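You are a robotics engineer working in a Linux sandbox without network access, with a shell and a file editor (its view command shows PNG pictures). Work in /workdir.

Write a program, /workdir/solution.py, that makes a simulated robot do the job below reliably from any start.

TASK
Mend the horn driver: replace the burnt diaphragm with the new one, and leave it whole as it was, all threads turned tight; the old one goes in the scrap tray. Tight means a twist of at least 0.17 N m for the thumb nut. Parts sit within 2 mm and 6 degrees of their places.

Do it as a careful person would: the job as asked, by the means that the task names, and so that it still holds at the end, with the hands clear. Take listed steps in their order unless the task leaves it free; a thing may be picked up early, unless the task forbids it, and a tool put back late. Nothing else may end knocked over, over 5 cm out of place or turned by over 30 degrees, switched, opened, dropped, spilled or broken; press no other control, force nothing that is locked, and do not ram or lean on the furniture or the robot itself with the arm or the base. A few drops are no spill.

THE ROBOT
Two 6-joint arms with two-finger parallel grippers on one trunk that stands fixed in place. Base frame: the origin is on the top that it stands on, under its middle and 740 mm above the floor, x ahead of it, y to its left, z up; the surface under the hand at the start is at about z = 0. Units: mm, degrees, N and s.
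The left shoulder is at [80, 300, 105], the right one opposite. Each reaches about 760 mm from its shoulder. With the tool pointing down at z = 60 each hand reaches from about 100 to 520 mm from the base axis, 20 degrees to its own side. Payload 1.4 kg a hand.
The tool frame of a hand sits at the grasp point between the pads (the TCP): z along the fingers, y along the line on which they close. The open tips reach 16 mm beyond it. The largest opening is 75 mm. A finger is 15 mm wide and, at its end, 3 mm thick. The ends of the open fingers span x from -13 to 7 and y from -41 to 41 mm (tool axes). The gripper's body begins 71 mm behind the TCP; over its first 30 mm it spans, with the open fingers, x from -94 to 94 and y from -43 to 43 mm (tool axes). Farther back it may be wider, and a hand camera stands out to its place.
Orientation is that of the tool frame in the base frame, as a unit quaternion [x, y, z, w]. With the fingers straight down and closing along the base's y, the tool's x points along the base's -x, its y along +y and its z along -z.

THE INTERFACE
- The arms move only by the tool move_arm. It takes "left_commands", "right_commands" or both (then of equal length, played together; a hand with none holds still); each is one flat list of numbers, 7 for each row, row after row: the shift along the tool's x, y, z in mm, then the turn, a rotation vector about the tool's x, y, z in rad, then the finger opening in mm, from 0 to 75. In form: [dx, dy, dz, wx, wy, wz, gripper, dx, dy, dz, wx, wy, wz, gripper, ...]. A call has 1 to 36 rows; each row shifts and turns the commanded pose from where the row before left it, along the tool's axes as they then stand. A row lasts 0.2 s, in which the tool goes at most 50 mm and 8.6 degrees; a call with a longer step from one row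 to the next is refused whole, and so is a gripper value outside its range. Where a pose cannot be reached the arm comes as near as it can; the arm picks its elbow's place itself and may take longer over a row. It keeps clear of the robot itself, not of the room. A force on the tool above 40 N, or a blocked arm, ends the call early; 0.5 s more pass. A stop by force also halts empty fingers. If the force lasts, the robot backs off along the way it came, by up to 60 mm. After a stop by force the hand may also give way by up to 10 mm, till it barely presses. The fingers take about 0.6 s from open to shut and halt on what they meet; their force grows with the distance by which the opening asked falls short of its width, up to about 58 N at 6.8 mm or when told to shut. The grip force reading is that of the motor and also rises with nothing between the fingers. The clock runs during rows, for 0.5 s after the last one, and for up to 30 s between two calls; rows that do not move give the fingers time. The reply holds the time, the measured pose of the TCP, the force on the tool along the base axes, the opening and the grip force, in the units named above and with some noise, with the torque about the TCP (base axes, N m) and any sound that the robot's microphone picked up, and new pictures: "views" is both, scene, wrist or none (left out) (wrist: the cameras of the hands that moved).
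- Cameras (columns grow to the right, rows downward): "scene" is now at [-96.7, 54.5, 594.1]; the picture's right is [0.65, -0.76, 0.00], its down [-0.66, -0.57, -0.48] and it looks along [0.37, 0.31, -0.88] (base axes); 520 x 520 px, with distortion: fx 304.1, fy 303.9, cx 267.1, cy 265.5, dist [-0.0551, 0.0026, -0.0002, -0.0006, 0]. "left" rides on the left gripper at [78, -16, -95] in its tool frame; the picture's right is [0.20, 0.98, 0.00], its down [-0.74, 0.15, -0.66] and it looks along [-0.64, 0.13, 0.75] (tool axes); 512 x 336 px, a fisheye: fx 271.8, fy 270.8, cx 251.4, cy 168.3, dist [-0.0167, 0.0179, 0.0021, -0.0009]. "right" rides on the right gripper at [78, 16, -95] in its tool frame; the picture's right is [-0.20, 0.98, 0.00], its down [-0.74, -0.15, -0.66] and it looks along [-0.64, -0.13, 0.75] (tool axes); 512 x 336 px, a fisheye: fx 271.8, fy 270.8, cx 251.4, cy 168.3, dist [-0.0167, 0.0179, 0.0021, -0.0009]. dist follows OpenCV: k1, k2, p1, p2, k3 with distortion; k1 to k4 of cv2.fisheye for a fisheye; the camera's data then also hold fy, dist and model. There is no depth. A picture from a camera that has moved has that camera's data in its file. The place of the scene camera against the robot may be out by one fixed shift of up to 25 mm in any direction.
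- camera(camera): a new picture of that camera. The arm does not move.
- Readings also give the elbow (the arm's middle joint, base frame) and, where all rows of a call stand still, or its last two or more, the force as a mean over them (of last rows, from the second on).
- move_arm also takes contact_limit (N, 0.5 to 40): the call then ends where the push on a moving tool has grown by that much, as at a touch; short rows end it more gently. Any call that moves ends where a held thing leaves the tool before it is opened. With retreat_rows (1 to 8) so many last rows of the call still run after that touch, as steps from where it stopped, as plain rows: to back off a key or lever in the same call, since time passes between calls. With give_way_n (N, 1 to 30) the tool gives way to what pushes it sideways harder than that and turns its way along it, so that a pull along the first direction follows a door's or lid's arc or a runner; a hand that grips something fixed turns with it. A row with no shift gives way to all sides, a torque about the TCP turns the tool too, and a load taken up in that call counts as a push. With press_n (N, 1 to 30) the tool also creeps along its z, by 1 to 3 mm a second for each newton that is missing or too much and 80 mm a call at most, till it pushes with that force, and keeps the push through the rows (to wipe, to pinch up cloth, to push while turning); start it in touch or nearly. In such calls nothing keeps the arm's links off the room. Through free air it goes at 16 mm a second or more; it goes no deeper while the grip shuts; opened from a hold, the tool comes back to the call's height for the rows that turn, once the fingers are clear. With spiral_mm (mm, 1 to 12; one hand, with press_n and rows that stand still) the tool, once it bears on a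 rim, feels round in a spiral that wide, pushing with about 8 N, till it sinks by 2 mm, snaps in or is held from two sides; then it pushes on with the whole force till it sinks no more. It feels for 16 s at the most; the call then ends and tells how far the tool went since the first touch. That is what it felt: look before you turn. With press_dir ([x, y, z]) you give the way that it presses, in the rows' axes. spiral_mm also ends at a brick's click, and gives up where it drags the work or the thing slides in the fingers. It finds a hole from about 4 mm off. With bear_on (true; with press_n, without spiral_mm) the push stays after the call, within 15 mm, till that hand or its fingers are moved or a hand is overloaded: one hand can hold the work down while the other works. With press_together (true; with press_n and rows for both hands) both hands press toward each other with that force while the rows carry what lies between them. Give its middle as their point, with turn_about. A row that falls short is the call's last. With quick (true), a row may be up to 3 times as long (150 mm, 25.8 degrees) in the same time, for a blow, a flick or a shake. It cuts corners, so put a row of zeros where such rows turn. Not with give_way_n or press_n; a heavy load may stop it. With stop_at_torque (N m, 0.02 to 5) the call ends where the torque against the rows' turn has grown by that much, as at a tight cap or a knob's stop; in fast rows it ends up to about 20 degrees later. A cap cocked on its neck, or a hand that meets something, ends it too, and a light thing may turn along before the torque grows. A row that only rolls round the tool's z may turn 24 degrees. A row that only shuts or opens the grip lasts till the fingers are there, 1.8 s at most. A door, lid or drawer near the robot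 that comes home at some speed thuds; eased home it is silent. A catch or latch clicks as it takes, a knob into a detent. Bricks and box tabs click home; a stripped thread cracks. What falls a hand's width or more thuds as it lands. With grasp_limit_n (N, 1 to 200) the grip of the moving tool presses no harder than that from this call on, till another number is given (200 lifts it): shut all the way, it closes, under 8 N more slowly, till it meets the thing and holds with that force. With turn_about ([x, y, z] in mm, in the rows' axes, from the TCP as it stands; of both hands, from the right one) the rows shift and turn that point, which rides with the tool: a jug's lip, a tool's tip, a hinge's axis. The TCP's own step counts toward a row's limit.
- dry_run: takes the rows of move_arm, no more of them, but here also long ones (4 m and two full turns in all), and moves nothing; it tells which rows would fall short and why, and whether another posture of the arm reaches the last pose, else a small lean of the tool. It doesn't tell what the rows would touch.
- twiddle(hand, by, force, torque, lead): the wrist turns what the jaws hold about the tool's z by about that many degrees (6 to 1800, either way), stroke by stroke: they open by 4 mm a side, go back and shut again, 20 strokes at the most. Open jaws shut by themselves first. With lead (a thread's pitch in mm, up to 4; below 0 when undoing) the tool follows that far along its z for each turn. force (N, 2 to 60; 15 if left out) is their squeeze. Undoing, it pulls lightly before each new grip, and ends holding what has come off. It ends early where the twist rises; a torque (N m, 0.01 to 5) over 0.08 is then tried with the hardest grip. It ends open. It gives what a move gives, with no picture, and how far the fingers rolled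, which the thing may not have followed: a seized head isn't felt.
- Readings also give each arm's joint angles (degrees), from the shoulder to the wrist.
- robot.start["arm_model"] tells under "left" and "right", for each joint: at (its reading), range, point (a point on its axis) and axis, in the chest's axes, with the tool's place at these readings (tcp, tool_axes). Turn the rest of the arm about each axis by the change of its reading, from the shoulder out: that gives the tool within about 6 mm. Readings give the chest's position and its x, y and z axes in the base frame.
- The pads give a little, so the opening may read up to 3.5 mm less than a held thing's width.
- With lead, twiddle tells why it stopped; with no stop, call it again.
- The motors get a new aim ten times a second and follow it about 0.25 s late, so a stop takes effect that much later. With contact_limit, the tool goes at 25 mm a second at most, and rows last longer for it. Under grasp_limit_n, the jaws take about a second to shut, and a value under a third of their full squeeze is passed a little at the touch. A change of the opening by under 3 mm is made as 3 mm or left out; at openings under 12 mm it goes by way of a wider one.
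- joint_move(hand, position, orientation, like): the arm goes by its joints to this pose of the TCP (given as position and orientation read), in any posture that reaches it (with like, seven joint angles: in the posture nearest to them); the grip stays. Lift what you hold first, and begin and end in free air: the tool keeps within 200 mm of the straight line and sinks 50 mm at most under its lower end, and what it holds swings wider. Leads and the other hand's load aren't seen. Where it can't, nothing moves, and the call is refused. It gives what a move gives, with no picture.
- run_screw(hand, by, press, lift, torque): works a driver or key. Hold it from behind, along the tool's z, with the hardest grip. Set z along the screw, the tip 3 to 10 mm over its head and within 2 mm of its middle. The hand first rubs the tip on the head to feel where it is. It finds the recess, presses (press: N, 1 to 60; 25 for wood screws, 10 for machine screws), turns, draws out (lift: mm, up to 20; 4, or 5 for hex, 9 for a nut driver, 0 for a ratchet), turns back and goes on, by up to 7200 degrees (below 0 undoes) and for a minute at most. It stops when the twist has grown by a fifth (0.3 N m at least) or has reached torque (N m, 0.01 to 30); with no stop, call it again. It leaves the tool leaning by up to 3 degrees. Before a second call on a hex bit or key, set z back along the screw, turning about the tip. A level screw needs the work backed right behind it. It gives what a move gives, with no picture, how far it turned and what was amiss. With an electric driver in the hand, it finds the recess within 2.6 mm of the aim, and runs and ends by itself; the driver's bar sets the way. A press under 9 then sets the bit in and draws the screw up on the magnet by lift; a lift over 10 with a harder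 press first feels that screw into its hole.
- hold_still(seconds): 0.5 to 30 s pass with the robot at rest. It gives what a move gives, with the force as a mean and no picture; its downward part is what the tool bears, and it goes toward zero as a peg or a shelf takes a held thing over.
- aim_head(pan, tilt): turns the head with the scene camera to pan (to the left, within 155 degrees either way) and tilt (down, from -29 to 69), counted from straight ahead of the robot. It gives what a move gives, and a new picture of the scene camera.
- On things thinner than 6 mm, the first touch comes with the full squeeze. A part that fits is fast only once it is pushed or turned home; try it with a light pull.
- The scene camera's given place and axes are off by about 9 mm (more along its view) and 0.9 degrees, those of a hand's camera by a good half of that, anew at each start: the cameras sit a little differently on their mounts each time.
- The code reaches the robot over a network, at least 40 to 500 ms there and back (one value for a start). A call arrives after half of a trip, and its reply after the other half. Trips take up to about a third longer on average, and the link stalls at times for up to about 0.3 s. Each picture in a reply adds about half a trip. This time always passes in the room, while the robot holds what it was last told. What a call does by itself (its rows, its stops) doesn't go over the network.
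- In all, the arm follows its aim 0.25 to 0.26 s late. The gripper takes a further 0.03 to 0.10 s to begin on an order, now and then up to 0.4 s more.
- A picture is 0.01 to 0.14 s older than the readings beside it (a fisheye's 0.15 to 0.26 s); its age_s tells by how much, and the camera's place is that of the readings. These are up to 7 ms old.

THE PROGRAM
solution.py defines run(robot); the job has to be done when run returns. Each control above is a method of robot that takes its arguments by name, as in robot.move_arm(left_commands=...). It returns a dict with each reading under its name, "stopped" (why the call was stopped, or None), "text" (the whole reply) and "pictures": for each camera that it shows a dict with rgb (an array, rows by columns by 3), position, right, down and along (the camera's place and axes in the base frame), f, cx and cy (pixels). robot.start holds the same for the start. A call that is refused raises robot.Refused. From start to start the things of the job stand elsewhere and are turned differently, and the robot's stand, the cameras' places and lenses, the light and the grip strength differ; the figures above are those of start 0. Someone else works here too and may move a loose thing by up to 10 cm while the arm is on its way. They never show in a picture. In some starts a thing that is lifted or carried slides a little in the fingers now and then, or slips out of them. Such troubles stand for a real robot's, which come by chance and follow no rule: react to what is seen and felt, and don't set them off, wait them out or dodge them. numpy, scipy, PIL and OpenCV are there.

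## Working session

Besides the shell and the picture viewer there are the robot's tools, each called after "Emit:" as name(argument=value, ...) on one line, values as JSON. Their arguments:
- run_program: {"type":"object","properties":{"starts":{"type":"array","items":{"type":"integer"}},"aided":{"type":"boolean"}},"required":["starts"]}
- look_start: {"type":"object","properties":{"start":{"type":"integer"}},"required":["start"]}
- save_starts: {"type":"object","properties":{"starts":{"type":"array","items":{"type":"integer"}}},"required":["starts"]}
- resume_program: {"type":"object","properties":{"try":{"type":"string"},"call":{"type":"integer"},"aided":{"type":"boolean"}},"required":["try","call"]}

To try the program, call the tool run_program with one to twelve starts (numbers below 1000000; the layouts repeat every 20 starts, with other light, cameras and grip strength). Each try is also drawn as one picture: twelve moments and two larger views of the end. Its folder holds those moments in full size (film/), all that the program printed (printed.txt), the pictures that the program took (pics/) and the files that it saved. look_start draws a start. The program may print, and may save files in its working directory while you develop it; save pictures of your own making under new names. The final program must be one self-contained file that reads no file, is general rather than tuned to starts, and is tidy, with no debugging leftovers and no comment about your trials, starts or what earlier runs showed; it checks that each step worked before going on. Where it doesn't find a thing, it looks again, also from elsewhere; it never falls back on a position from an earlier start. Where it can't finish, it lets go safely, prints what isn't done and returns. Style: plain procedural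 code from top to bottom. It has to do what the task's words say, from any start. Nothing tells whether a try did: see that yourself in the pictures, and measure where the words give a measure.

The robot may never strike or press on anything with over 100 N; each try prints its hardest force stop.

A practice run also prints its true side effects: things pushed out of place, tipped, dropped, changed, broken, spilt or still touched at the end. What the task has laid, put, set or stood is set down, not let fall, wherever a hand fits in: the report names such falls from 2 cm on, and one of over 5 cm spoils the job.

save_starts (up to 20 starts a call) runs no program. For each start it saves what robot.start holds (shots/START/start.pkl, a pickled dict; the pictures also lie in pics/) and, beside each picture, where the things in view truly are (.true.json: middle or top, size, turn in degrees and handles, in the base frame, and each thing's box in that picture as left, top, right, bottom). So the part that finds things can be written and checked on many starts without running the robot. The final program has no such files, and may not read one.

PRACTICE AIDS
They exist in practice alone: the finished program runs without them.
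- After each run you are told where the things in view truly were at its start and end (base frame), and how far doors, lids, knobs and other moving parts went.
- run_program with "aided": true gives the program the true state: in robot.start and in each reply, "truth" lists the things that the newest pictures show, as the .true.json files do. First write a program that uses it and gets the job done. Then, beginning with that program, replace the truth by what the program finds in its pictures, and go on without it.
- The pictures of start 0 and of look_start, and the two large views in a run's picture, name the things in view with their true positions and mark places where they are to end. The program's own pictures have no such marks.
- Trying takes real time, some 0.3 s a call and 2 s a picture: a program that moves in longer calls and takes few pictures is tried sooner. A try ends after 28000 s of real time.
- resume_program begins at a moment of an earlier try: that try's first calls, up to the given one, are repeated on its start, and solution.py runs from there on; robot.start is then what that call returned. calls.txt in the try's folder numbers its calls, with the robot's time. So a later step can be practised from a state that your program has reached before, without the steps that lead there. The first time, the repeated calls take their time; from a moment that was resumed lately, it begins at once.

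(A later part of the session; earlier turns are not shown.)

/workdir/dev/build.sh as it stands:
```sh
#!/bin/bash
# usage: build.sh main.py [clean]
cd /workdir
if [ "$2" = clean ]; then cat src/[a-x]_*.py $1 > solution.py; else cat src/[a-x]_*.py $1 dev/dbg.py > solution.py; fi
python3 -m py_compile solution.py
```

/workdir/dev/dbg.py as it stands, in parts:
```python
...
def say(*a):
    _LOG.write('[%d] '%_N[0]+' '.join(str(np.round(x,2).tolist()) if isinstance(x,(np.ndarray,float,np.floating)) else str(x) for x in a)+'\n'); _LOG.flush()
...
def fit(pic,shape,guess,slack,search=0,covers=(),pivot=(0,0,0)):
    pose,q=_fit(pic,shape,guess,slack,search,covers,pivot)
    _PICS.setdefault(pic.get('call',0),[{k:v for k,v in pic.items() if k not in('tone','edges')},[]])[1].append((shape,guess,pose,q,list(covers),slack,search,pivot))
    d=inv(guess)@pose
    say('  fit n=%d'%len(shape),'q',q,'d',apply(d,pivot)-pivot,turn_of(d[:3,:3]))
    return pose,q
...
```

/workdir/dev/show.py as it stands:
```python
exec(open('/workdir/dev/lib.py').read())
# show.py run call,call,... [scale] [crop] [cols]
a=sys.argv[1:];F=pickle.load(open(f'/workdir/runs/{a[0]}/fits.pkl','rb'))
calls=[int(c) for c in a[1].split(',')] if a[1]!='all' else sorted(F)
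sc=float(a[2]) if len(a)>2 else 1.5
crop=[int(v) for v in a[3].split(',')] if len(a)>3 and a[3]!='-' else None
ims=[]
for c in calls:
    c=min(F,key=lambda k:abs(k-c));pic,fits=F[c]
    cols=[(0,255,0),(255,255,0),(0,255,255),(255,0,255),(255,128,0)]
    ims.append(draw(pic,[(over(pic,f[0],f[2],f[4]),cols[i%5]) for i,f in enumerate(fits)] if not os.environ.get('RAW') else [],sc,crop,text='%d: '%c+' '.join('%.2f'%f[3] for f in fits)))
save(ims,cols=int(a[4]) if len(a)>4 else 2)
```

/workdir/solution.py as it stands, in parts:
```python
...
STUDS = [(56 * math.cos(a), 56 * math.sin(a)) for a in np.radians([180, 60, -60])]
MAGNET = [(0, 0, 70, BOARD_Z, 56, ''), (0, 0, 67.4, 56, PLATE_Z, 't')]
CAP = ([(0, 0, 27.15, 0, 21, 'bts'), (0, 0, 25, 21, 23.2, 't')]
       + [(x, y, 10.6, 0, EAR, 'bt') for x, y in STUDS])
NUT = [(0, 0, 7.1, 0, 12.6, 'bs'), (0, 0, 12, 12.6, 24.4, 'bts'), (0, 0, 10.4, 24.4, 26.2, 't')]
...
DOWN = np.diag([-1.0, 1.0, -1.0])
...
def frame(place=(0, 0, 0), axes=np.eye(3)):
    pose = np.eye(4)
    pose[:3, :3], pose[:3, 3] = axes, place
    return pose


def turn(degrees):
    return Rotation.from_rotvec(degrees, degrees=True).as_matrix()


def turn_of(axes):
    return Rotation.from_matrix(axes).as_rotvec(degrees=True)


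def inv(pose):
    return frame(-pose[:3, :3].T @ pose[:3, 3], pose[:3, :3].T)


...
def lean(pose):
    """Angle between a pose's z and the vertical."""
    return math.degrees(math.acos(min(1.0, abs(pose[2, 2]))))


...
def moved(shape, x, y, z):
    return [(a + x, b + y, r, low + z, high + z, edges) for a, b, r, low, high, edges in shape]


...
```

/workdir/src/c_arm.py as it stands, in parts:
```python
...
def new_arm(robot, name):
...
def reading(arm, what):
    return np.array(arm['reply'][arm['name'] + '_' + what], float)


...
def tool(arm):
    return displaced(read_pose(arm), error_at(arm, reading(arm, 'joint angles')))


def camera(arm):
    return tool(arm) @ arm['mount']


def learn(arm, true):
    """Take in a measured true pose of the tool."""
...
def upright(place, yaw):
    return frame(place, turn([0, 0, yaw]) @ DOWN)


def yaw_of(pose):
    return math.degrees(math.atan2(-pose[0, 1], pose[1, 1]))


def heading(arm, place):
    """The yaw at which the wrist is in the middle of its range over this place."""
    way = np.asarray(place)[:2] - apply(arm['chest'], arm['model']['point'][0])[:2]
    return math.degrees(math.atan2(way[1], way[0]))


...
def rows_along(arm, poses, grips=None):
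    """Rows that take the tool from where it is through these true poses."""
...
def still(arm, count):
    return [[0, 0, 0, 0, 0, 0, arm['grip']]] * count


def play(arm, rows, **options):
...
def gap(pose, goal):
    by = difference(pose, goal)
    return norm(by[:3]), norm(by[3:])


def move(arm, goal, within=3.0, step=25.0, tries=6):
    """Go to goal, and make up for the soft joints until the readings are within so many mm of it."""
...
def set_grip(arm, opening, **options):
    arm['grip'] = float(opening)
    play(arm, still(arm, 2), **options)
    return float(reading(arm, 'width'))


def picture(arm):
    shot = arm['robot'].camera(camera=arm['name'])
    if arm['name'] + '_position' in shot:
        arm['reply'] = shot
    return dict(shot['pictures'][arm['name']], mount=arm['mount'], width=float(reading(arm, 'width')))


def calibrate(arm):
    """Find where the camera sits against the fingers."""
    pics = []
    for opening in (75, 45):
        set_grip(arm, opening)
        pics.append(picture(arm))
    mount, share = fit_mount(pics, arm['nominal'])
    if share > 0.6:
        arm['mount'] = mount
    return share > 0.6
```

```bash
cd /workdir; L=runs/007_start4/log.txt; grep -e truth -e pull -e '] nut' $L | tail -n +34 | cut -c1-70 | paste - - - | cut -c1-200; grep '  \. ' $L | sed -n '20,35p;109,125p' | cut -c1-200;  python3 dev/show.py 007_start4 112,121,130,174 2.5 130,20,380,200
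```

```text
[96] pull 0.48	[97] nut 5.0 [0.03, -0.27, 77.63]	[100]   truth ['thumb n 229,305,91 t0 y-114']
[103]   truth ['thumb n 229,305,91 t0 y64']	[104]   truth ['thumb n 229,305,91 t0 y65']	[104] pull 0.08
[105] nut 5.5 [0.07, -0.3, 78.09]	[108]   truth ['thumb n 229,305,91 t0 y64']	[112]   truth ['thumb n 229,305,92 t0 y-117']
[113]   truth ['thumb n 229,305,92 t0 y-116']	[113] pull 0.49	[114] nut 6.0 [0.08, -0.2, 78.45]
[117]   truth ['thumb n 229,305,92 t0 y-117']	[121]   truth ['thumb n 229,305,92 t0 y63']	[122]   truth ['thumb n 228,305,93 t0 y63']
[122] pull 1.28	[123] nut 6.5 [-0.27, -0.25, 79.32]	[125]   truth ['thumb n 229,305,92 t0 y63']
[126]   truth ['thumb n 228,305,92 t0 y52']	[128]   truth ['thumb n 229,305,92 t1 y51']	[129]   truth ['thumb n 229,305,92 t1 y-129']
[130]   truth ['thumb n 229,305,93 t1 y-129']	[130] pull 1.06	[131] nut 7.0 [-0.19, -0.37, 79.38]
[132]   truth ['thumb n 229,305,92 t1 y-129']	[133]   truth ['thumb n 229,305,92 t0 y-129']	[134]   truth ['thumb n 228,305,92 t0 y-133']
[136]   truth ['thumb n 229,305,92 t0 y-133']	[137]   truth ['thumb n 229,305,93 t1 y46']	[138]   truth ['thumb n 229,305,93 t1 y47']
[138] pull 0.05	[139] nut 7.5 [0.07, -0.46, 79.47]	[140]   truth ['thumb n 229,305,92 t1 y47']
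[141]   truth ['thumb n 229,305,92 t0 y46']	[142]   truth ['thumb n 229,305,92 t0 y27']	[146]   truth ['thumb n 229,305,92 t0 y28']
[147]   truth ['thumb n 229,305,92 t0 y29']	[147] pull 0.74	[148]   truth ['thumb n 229,305,93 t0 y30']
[148] nut 8.0 [-0.18, -0.37, 78.58]	[149]   truth ['thumb n 228,305,93 t0 y30']	[150]   truth ['thumb n 229,305,92 t0 y30']
[151]   truth ['thumb n 228,305,92 t0 y27']	[153]   truth ['thumb n 229,305,92 t0 y26']	[154]   truth ['thumb n 229,304,92 t1 y-154']
[155]   truth ['thumb n 229,304,93 t1 y-154']	[155] pull 0.66	[156] nut 8.5 [-0.16, -0.57, 79.04]
[157]   truth ['thumb n 229,304,92 t1 y-154']	[158]   truth ['thumb n 229,305,92 t0 y-154']	[159]   truth ['thumb n 228,305,92 t0 y-162']
[162]   truth ['thumb n 229,305,92 t1 y-162']	[163]   truth ['thumb n 229,304,92 t1 y18']	[164]   truth ['thumb n 229,304,93 t1 y18']
[164] pull 0.87	[165] nut 9.0 [-0.12, -0.55, 79.44]	[166]   truth ['thumb n 229,305,93 t1 y18']
[167]   truth ['thumb n 229,305,92 t0 y19']	[168]   truth ['thumb n 228,305,92 t0 y8']	
[20]   . move l 1 [-0.5, 1.1, -0.9]  t 23.2 [232.9, 305.7, 122.7] F [-0.7, -0.2, -0.1] M [0.04, -0.01, 0.02] w 36.0 0.0 j [79.9, -80.8]  
[21]   . move l 1 [-1.0, 1.3, 21.0]  t 24.1 [237.9, 303.5, 105.6] F [1.5, 0.5, 1.7] M [0.0, 0.04, 0.0] w 36.0 0.1 j [75.0, -80.8]  
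[22]   . move l 1 [1.1, -4.3, 4.0]  t 24.9 [233.6, 304.5, 100.9] F [1.4, 0.0, 1.0] M [-0.01, 0.08, -0.01] w 36.0 0.1 j [74.7, -80.6]  
[23]   . move l 2 [0.0, 0.0, 0.0]  t 26.3 [233.9, 304.8, 100.8] F [1.7, -0.1, 1.2] M [0.0, 0.07, -0.05] w 23.0 19.9 j [74.6, -80.7]  
[24]   . move l 8 [11.8, -4.8, 0.7] {'quick': True} t 28.5 [224.9, 302.1, 100.0] F [0.2, 0.1, 0.3] M [0.07, -0.23, -0.06] w 23.0 23.7 j [74.8, 70.4]  
[25]   . came l 1 [0, 0, 0] {'camera': 'left'} t None None F None M None w None None j [0, 0]  taken
[26]   . move l 2 [0.0, 0.0, 0.0]  t 30.2 [225.0, 302.1, 100.0] F [1.7, -0.1, 0.5] M [-0.01, -0.02, -0.04] w 35.8 0.0 j [74.8, 70.7]  
[27]   . move l 8 [-11.3, 0.5, -2.3] {'quick': True} t 32.4 [234.6, 303.8, 102.8] F [1.7, -0.7, 0.7] M [-0.01, 0.0, 0.02] w 35.8 0.1 j [74.6, -76.7]  
[28]   . came l 1 [0, 0, 0] {'camera': 'left'} t None None F None M None w None None j [0, 0]  taken
[29]   . move l 1 [1.4, -0.5, 0.8]  t 33.6 [233.9, 304.3, 101.3] F [0.5, -1.3, 0.3] M [-0.01, -0.01, 0.01] w 35.8 0.1 j [75.0, -81.6]  
[30]   . move l 2 [0.0, 0.0, 0.0]  t 35.0 [233.6, 304.3, 101.3] F [0.5, 0.0, 1.1] M [-0.04, -0.12, 0.04] w 23.1 20.6 j [75.1, -81.7]  
[31]   . move l 12 [12.4, -4.4, 0.7] {'quick': True} t 38.0 [224.4, 302.1, 100.5] F [1.7, 0.1, -0.1] M [-0.15, -0.1, -0.05] w 23.0 20.1 j [74.9, 69.3]  
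[32]   . came l 1 [0, 0, 0] {'camera': 'left'} t None None F None M None w None None j [0, 0]  taken
[33]   . move l 2 [0.0, 0.0, 0.0]  t 39.7 [224.5, 302.2, 100.5] F [1.1, -0.7, 0.0] M [-0.03, 0.0, -0.02] w 36.0 0.0 j [74.9, 69.5]  
[34]   . move l 12 [-12.3, 1.5, -2.4] {'quick': True} t 42.8 [234.3, 304.9, 103.2] F [0.9, 0.4, 0.7] M [0.01, -0.02, 0.01] w 36.0 0.0 j [74.8, -77.7]  
[35]   . came l 1 [0, 0, 0] {'camera': 'left'} t None None F None M None w None None j [0, 0]  taken
[109]   . move l 1 [-0.6, -0.9, 0.9]  t 142.3 [231.7, 302.9, 107.4] F [1.9, -0.1, 1.3] M [0.0, 0.03, 0.05] w 36.0 0.0 j [76.6, -79.9]  
[110]   . move l 1 [1.1, 1.4, -0.0]  t 143.3 [232.1, 303.2, 107.6] F [-1.2, 1.0, -0.7] M [-0.05, 0.03, -0.06] w 36.0 0.1 j [76.6, -80.2]  
[111]   . move l 2 [0.0, 0.0, 0.0]  t 144.8 [233.6, 303.3, 107.5] F [0.5, -1.1, 1.4] M [-0.03, -0.02, 0.01] w 23.0 20.4 j [76.3, -80.3]  
[112]   . move l 12 [13.3, -5.2, 0.8] {'quick': True} t 147.8 [224.9, 302.3, 107.0] F [0.3, 0.4, 0.6] M [-0.01, -0.25, -0.02] w 23.0 20.4 j [76.8, 71.5]  
[113]   . move l 1 [0.0, 0.0, -6.0]  t 148.7 [223.9, 302.1, 107.5] F [0.7, 0.0, -4.4] M [-0.04, -0.19, -0.06] w 23.0 19.9 j [77.1, 71.8]  
[114]   . came l 1 [0, 0, 0] {'camera': 'left'} t None None F None M None w None None j [0, 0]  taken
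[115]   . move l 1 [0.0, 0.0, 6.0]  t 150.0 [225.0, 302.1, 107.0] F [2.2, 1.5, 2.3] M [-0.06, 0.11, -0.04] w 23.0 20.0 j [76.7, 72.0]  
[116]   . move l 2 [0.0, 0.0, 0.0]  t 151.2 [225.1, 301.6, 107.0] F [2.2, 0.0, 1.0] M [-0.01, 0.0, -0.01] w 35.8 0.1 j [76.7, 72.4]  
[117]   . move l 12 [-12.7, 3.0, -1.3] {'quick': True} t 154.3 [232.6, 302.2, 107.5] F [1.9, -0.3, 1.0] M [-0.01, -0.05, 0.01] w 35.8 0.0 j [76.5, -78.9]  
[118]   . move l 1 [1.5, 0.5, -0.6]  t 155.1 [233.4, 302.1, 107.6] F [0.8, 0.1, 0.2] M [-0.02, -0.05, 0.03] w 35.8 0.1 j [76.4, -79.9]  
[119]   . move l 1 [1.5, -0.3, -0.5]  t 155.9 [232.7, 303.6, 107.9] F [1.3, 0.2, 0.3] M [0.01, 0.0, 0.01] w 35.8 0.3 j [76.5, -80.2]  
[120]   . move l 2 [0.0, 0.0, 0.0]  t 157.4 [233.5, 303.2, 107.7] F [1.3, -1.3, 1.0] M [0.0, 0.03, 0.03] w 23.0 20.5 j [76.3, -80.2]  
[121]   . move l 8 [13.0, -6.2, 0.8] {'quick': True} t 159.8 [224.7, 302.3, 106.9] F [1.0, -0.3, -0.7] M [0.03, -0.01, -0.04] w 23.0 20.0 j [76.6, 71.5]  
[122]   . move l 1 [0.0, 0.0, -6.0]  t 160.6 [223.4, 302.5, 108.2] F [0.0, -1.1, -2.3] M [0.02, -0.08, 0.04] w 23.0 20.0 j [77.1, 71.8]  
[123]   . came l 1 [0, 0, 0] {'camera': 'left'} t None None F None M None w None None j [0, 0]  taken
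[124]   . move l 1 [0.0, 0.0, 6.0]  t 161.9 [224.4, 302.8, 108.0] F [1.1, -0.2, -0.3] M [0.02, 0.03, -0.01] w 23.0 20.0 j [76.9, 71.8]  
[125]   . move l 2 [0.0, 0.0, 0.0]  t 163.1 [224.3, 302.6, 108.0] F [1.7, -0.1, 1.6] M [0.01, -0.04, 0.0] w 35.8 0.1 j [76.9, 71.8]  
```

View /workdir/pics/a.png

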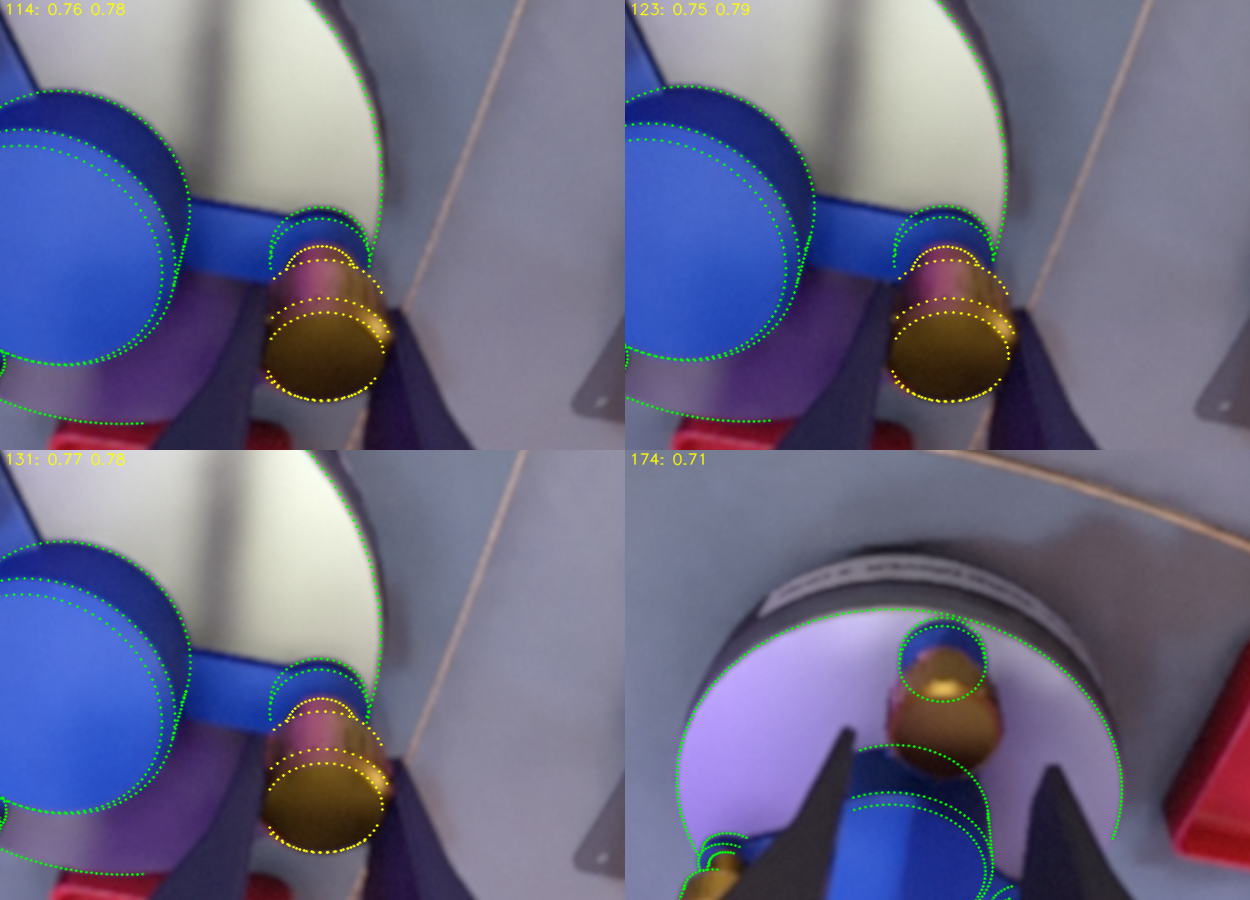

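```bash
cd /workdir
python3 - <<'EOF'
s=open('/workdir/src/c_arm.py').read()
a=s.index("def picture(arm):");b=s.index("def calibrate")
s=s[:a]+'''def picture(arm):
    play(arm, still(arm, 1), views='wrist')
    return dict(arm['reply']['pictures'][arm['name']], mount=arm['mount'], width=float(reading(arm, 'width')))


'''+s[b:]
open('/workdir/src/c_arm.py','w').write(s)
EOF
cat > dev/e2.py <<'EOF'
def nuts(k): return sum((moved(NUT,x,y,73) for x,y in STUDS[k:]),[])
def look(arm,D,shape,search=0,covers=()):
    pic=picture(arm)
    pose,q=fit(pic,shape,inv(camera(arm))@D,[8,8,8,3,3,3] if search>20 else [3,3,3,1,1,1],search,covers,pivot=(0,0,80))
    if q>.45: learn(arm,D@inv(pose)@inv(arm['mount']))
    say('look',tool(arm)[:3,3]-D[:3,3],turn_of(tool(arm)[:3,:3]@DOWN@turn([0,0,-yaw_of(tool(arm))])),yaw_of(tool(arm)),q,'rest',arm['rest'])
    return pic
def arc(s,z0,z1,a0,a1):
    n=math.ceil(abs(a1-a0)/23.5)
    return [upright([s[0],s[1],z0+(z1-z0)*k/n],a0+(a1-a0)*k/n) for k in range(1,n+1)]
def run(robot):
    T={t['name']:t for t in robot.start['truth']}
    c=np.array(T['horn driver magnet']['centre']);c[2]=0;D=frame(c)
    arm=new_arm(robot,'left');y=heading(arm,c)
    move(arm,upright([385,295,145],0),8);move(arm,upright(c+[-15,0,140],y),5)
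    say(calibrate(arm),arm['mount'][:3,3])
    look(arm,D,MAGNET+moved(CAP,0,0,68)+nuts(0),45)
    for k in range(3):
        full=MAGNET+moved(CAP,0,0,68)+nuts(k);rest=MAGNET+moved(CAP,0,0,68)+nuts(k+1)
        s=c+[*STUDS[k],0];y=heading(arm,s);arm['grip']=37.
        move(arm,upright(s+[0,0,126],y),5)
        move(arm,upright(s+[0,0,124],y-105),3);look(arm,D,full,15)
        h=0
        for i in range(11):
            if gap(tool(arm),upright(s+[0,0,100+h],y-105))[0]>2: move(arm,upright(s+[0,0,100+h],y-105),2,tries=3)
            g=19. if i==0 else 21.
            go=arc(s,100+h,100+h+.58,y-105,y+105);h+=.58;back=arc(s,100+h,100+h,y+105,y-105)
            if i<10:
                r=rows_along(arm,go+back,[g]*len(go)+[37]*len(back))
                play(arm,[[0]*6+[g]]+r[:len(go)]+[[0]*6+[g]]+[[0]*6+[37]]+r[len(go):],quick=True)
                say('back',tool(arm)[:3,3]-s)
            else:
                arm['grip']=g;play(arm,still(arm,1)+rows_along(arm,go),quick=True)
        play(arm,[[0,0,-7,0,0,0,21]]*2)
        pic=look(arm,D,rest,12,[(NUT,inv(arm['mount'])@frame([0,0,27],DOWN))])
        move(arm,upright(s+[0,0,135],y),4)
        p=c+[112,50*(k-1),0];y=heading(arm,p)
        move(arm,upright(p+[0,0,132],y),6)
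        move(arm,upright(p+[0,0,52],y),2)
        pic=picture(arm);P,q=fit(pic,NUT,inv(arm['mount'])@frame([0,0,27],DOWN),[3,.5,3,3,3,.01],10,pivot=(0,0,20));say('held',(arm['mount']@P)[:3,3],lean(arm['mount']@P))
        for j in range(5): play(arm,[[0,0,3,0,0,0,21]]);say('z',tool(arm)[2,3])
        set_grip(arm,40);picture(arm)
        move(arm,upright(p+[0,0,128],y),6)
    y=heading(arm,c);arm['grip']=75.
    move(arm,upright(c+[0,0,122],0),3);look(arm,D,MAGNET+moved(CAP,0,0,68),15)
    move(arm,upright(c+[0,0,92],0),1.5);look(arm,D,MAGNET+moved(CAP,0,0,68),15)
    set_grip(arm,51);look(arm,D,MAGNET+moved(CAP,0,0,68),15)
    play(arm,[[0,0,-5,0,0,0,51]]*4);look(arm,D,MAGNET,15)
    move(arm,upright(c+[0,0,122],0),3);look(arm,D,MAGNET,15)
    p=c+[75,-140,0]
    move(arm,upright(p+[0,0,122],0),6);move(arm,upright(p+[0,0,50],0),2);look(arm,D,MAGNET,0)
    for j in range(5): play(arm,[[0,0,3,0,0,0,51]]);say('z',tool(arm)[2,3])
    set_grip(arm,75);picture(arm)
    move(arm,upright(p+[0,0,122],0),6)
    for z,a,d in ((135,0,[-15,0]),(110,50,[0,0]),(100,-60,[0,0]),(100,0,[-50,0]),(100,0,[45,0])):
        move(arm,upright(c+[*d,z],a),4);look(arm,D,MAGNET,15)
EOF
dev/build.sh dev/e2.py
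```

```text
(no output)
```

Emit:
run_program(starts=[4], aided=true)

```text
start 4: the program ran to its end; ended at 318 s after 149 calls; force stops 0; side effects: none; picture: runs/008_start4/film.png
truly, at the start (base frame, mm): new diaphragm middle [287.0, 85.0, 27.0], turned -7.0 degrees; driver back cap middle [271.0, 305.0, 80.0], turned -90.0 degrees; thumb nut middle [229.0, 305.0, 86.0], turned -90.0 degrees; thumb nut middle [313.0, 257.0, 86.0], turned -90.0 degrees; thumb nut middle [313.0, 353.0, 86.0], turned -90.0 degrees; scrap tray inside top [255.0, 460.0, 20.0], turned -90.0 degrees; yellow patch lead middle [370.0, -300.0, 3.0]; horn driver magnet middle [285.0, 305.0, 49.0], turned -90.0 degrees; yellow patch plug middle [413.0, -194.0, 7.0], turned 0.0 degrees; driver board middle [315.0, 210.0, 12.0], turned -90.0 degrees; yellow patch plug middle [327.0, -194.0, 7.0], turned 0.0 degrees; blue patch plug middle [288.0, -194.0, 7.0], turned 0.0 degrees; blue patch lead middle [245.0, -300.0, 3.0]; driver leaflet middle [579.0, 446.0, 133.0], turned -90.0 degrees; scrap tray middle [255.0, 460.0, 29.0], turned -90.0 degrees; blue patch plug middle [202.0, -194.0, 7.0], turned 0.0 degrees
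truly, at the end (base frame, mm): new diaphragm middle [287.0, 85.0, 27.0], turned -7.0 degrees; driver back cap middle [345.0, 167.0, 28.0], turned -89.0 degrees; thumb nut middle [399.0, 253.0, 29.0], turned -92.0 degrees; thumb nut middle [398.0, 352.0, 29.0], turned -56.0 degrees; thumb nut middle [400.0, 304.0, 29.0], turned -84.0 degrees; burnt diaphragm middle [285.0, 305.0, 73.0], turned -90.0 degrees; scrap tray inside top [255.0, 460.0, 20.0], turned -90.0 degrees; horn driver magnet middle [285.0, 305.0, 49.0], turned -90.0 degrees; yellow patch lead middle [370.0, -300.0, 3.0]; driver board middle [315.0, 210.0, 12.0], turned -90.0 degrees; yellow patch plug middle [413.0, -194.0, 7.0], turned 0.0 degrees; yellow patch plug middle [327.0, -194.0, 7.0], turned 0.0 degrees; blue patch plug middle [288.0, -194.0, 7.0], turned 0.0 degrees; scrap tray middle [255.0, 460.0, 29.0], turned -90.0 degrees; blue patch lead middle [245.0, -300.0, 3.0]; blue patch plug middle [202.0, -194.0, 7.0], turned 0.0 degrees
```

```bash
cd /workdir; L=runs/008_start4/log.txt; grep -v -e '  \. ' -e 'fit n' -e "truth \['thumb n 313,[23][05][0-9],[89]" -e "truth \['thumb n 229,305,[89]" $L | cut -c1-150 | grep -v back | head -90; grep back $L | cut -d' ' -f3- | tr '\n' ' ' | cut -c1-700; grep -c . runs/008_start4/calls.txt
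```

```text
[1]   truth ['driver  271,305,80 t0 y-90', 'new dia 287,85,27 t0 y-7', 'thumb n 229,305,86 t0 y-90', 'thumb n 313,257,86 t0 y-90', 'thumb n 313,353,86
[6] True [76.11, -18.71, -89.91]
[7] look [-10.38, -3.79, 141.91] [-0.8, -2.08, 0.02] 6.97 0.78 rest [0.05, -0.07, -0.19, -0.09, -0.1, 0.18]
[10] look [-57.99, 2.54, 125.22] [0.27, -0.68, 0.0] -102.49 0.82 rest [-1.08, 0.01, -0.38, 0.12, -0.05, 0.17]
[25]   truth ['thumb n 225,306,102 t0 y21']
[26]   truth ['thumb n 225,306,103 t0 y21']
[26] look [-59.31, 0.34, 116.51] [-0.51, 0.56, 0.0] 105.43 0.78 rest [-0.5, 1.28, -0.65, -0.31, -0.21, -0.06]
[27]   truth ['thumb n 232,306,122 t0 y-82']
[28]   truth ['thumb n 400,255,121 t1 y-92']
[29]   truth ['thumb n 404,253,47 t0 y-93']
[30]   truth ['thumb n 400,253,40 t1 y-93']
[31] held [-0.31, -0.13, 26.52] 1.59
[32]   truth ['thumb n 399,253,36 t1 y-93']
[32] z 48.46
[33]   truth ['thumb n 399,253,33 t1 y-93']
[33] z 45.26
[34]   truth ['thumb n 399,253,31 t1 y-93']
[34] z 42.77
[35]   truth ['thumb n 399,253,29 t1 y-93']
[35] z 40.97
[36] z 40.78
[37]   truth ['thumb n 399,253,29 t0 y-93']
[44] look [27.43, 44.62, 126.11] [0.3, 0.26, -0.0] -93.08 0.74 rest [-0.44, -1.12, 0.38, 0.05, 0.16, 0.28]
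[59]   truth ['thumb n 309,352,100 t0 y30']
[60]   truth ['thumb n 309,353,100 t0 y30']
[60] look [24.81, 46.8, 113.36] [-0.56, 0.57, 0.0] 114.99 0.81 rest [-0.26, 0.47, 0.05, -0.06, 0.12, -0.1]
[61]   truth ['thumb n 317,358,128 t1 y-71']
[62]   truth ['thumb n 317,354,126 t1 y-73']
[63]   truth ['thumb n 399,303,115 t1 y-84']
[64]   truth ['thumb n 401,304,46 t1 y-84']
[65]   truth ['thumb n 400,304,40 t0 y-84']
[66] held [-0.32, -0.04, 25.96] 1.45
[67]   truth ['thumb n 401,304,37 t0 y-84']
[67] z 49.44
[68]   truth ['thumb n 401,304,34 t0 y-84']
[68] z 45.63
[69]   truth ['thumb n 400,304,31 t0 y-84']
[69] z 43.24
[70]   truth ['thumb n 400,304,29 t0 y-84']
[70] z 41.03
[71] z 40.93
[79] look [26.45, -50.14, 122.52] [0.58, 0.3, -0.0] -114.35 0.77 rest [-0.88, 0.18, 0.35, 0.17, -0.14, 0.15]
[94]   truth ['thumb n 310,257,101 t1 y28']
[95]   truth ['thumb n 309,257,101 t1 y28']
[95] look [23.84, -47.1, 115.72] [-0.24, 0.59, 0.0] 93.21 0.66 rest [-0.66, 1.85, 0.61, -0.1, -0.48, -0.08]
[96]   truth ['thumb n 316,258,124 t0 y-73']
[97]   truth ['thumb n 402,351,118 t0 y-57']
[98]   truth ['thumb n 403,352,42 t0 y-56']
[99]   truth ['thumb n 399,352,36 t1 y-56']
[100]   truth ['thumb n 398,351,35 t1 y-56']
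[100] held [1.08, 0.18, 27.57] 0.97
[101]   truth ['thumb n 398,351,33 t1 y-56']
[101] z 47.59
[102]   truth ['thumb n 398,352,30 t0 y-56']
[102] z 44.91
[103]   truth ['thumb n 398,352,29 t0 y-56']
[103] z 43.62
[104] z 43.33
[105] z 43.24
[112] look [2.13, -1.35, 120.92] [0.16, 0.68, 0.0] 0.31 0.83 rest [1.99, 0.47, 0.26, -0.01, 0.28, 0.09]
[115] look [-1.03, -1.17, 92.03] [-0.06, 0.11, -0.0] -0.38 0.79 rest [1.62, -0.31, 0.15, -0.09, 0.26, -0.12]
[116]   truth ['driver  271,304,80 t0 y-90']
[117] look [-1.09, -0.37, 92.07] [-0.63, 0.06, -0.0] -0.65 0.81 rest [1.37, 0.13, 0.15, -0.6, 0.22, -0.44]
[118]   truth ['driver  269,304,93 t0 y-90']
[119] look [-2.51, -0.96, 105.7] [0.1, 0.7, 0.0] -0.64 0.9 rest [2.07, -0.57, 0.04, 0.09, 0.24, -0.41]
[120]   truth ['driver  272,304,110 t0 y-90']
[121]   truth ['burnt d 285,305,73 t0 y-90']
[121] look [0.65, -1.01, 122.26] [0.2, 0.07, 0.0] -0.65 0.74 rest [2.05, -0.68, 0.04, 0.3, 0.17, -0.38]
[122]   truth ['driver  345,170,115 t1 y-89']
[123]   truth ['driver  346,168,110 t0 y-89']
[124]   truth ['driver  352,166,43 t1 y-89']
[125]   truth ['driver  345,168,37 t0 y-89']
[126] look [71.47, -137.63, 49.83] [0.05, 0.43, 0.0] 0.15 0.82 rest [-0.63, 1.06, 0.66, 0.14, 0.28, -0.35]
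[127]   truth ['driver  345,168,35 t0 y-89']
[127] z 47.91
[128]   truth ['driver  345,167,32 t0 y-89']
[128] z 45.02
[129]   truth ['driver  345,167,28 t0 y-89']
[129] z 41.23
[130] z 40.72
[131] z 40.53
[138] look [-13.99, -1.42, 135.78] [-0.01, -0.07, 0.0] 0.03 0.99 rest [1.95, -0.56, 0.24, 0.34, 0.29, -0.33]
[141] look [-4.51, 1.52, 109.44] [-0.55, 0.33, -0.0] 50.23 0.94 rest [0.44, 0.67, 0.24, -0.08, 0.33, -0.3]
[144] look [0.72, -2.71, 99.68] [0.27, -0.45, 0.0] -60.06 0.97 rest [-0.03, -0.98, 0.03, 0.32, 0.21, -0.29]
[146] look [-47.16, 2.26, 101.18] [0.52, -0.02, -0.0] -1.46 0.69 rest [1.63, -0.35, 0.61, 0.49, 0.41, -0.27]
[149] look [45.44, 0.74, 98.74] [0.19, 0.02, 0.0] 0.38 0.98 rest [1.4, -0.28, 0.04, 0.47, 0.29, -0.26]
[149] real time 420.85
[3.71, -0.67, 98.15] [0.48, 0.1, 101.93] [-0.02, 1.52, 102.54] [0.58, 0.01, 101.34] [-0.13, -0.4, 103.53] [-0.61, -0.51, 103.75] [0.28, 0.72, 104.74] [0.57, 0.09, 103.84] [-0.61, 0.41, 105.95] [0.5, 0.94, 105.56] [1.82, 0.1, 97.31] [-0.17, 0.63, 101.25] [0.43, 1.26, 102.24] [-0.76, -0.46, 101.96] [-0.07, 1.88, 102.95] [0.63, -1.27, 103.74] [-0.67, 0.43, 104.35] [-0.17, 0.05, 103.56] [-0.06, -0.36, 106.55] [0.32, 1.14, 106.04] [1.28, -0.09, 98.57] [0.97, 0.46, 102.24] [-0.22, -0.17, 101.97] [-0.08, 0.4, 103.39] [0.07, -0.78, 102.16] [-0.89, 0.79, 103.87] [1.08, -1.27, 104.46] [1.0, -0.84, 104.67] [-1.39, 0.56, 104.59] [-0.02, -0.27, 106.16] 
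149
```

```bash
cd /workdir; ls src dev runs; wc -l src/* dev/*
```

```text
dev:
base.py
build.sh
dbg.py
e1.py
e2.py
edge.py
fing.pkl
lib.py
mont.py
show.py
t1.py
t2.py
t3.py
t4.py
t5.py
vis.py

runs:
002_start1
003_start1
004_start1
005_start0
005_start2
005_start4
005_start6
006_start4
007_start4
008_start4

src:
a_geom.py
b_fit.py
c_arm.py
  104 src/a_geom.py
  201 src/b_fit.py
  163 src/c_arm.py
   28 dev/base.py
    5 dev/build.sh
   41 dev/dbg.py
   45 dev/e1.py
   56 dev/e2.py
   61 dev/edge.py
   12 dev/fing.pkl
   49 dev/lib.py
   17 dev/mont.py
   12 dev/show.py
   11 dev/t1.py
   52 dev/t2.py
    8 dev/t3.py
   60 dev/t4.py
   24 dev/t5.py
   60 dev/vis.py
 1009 total
```

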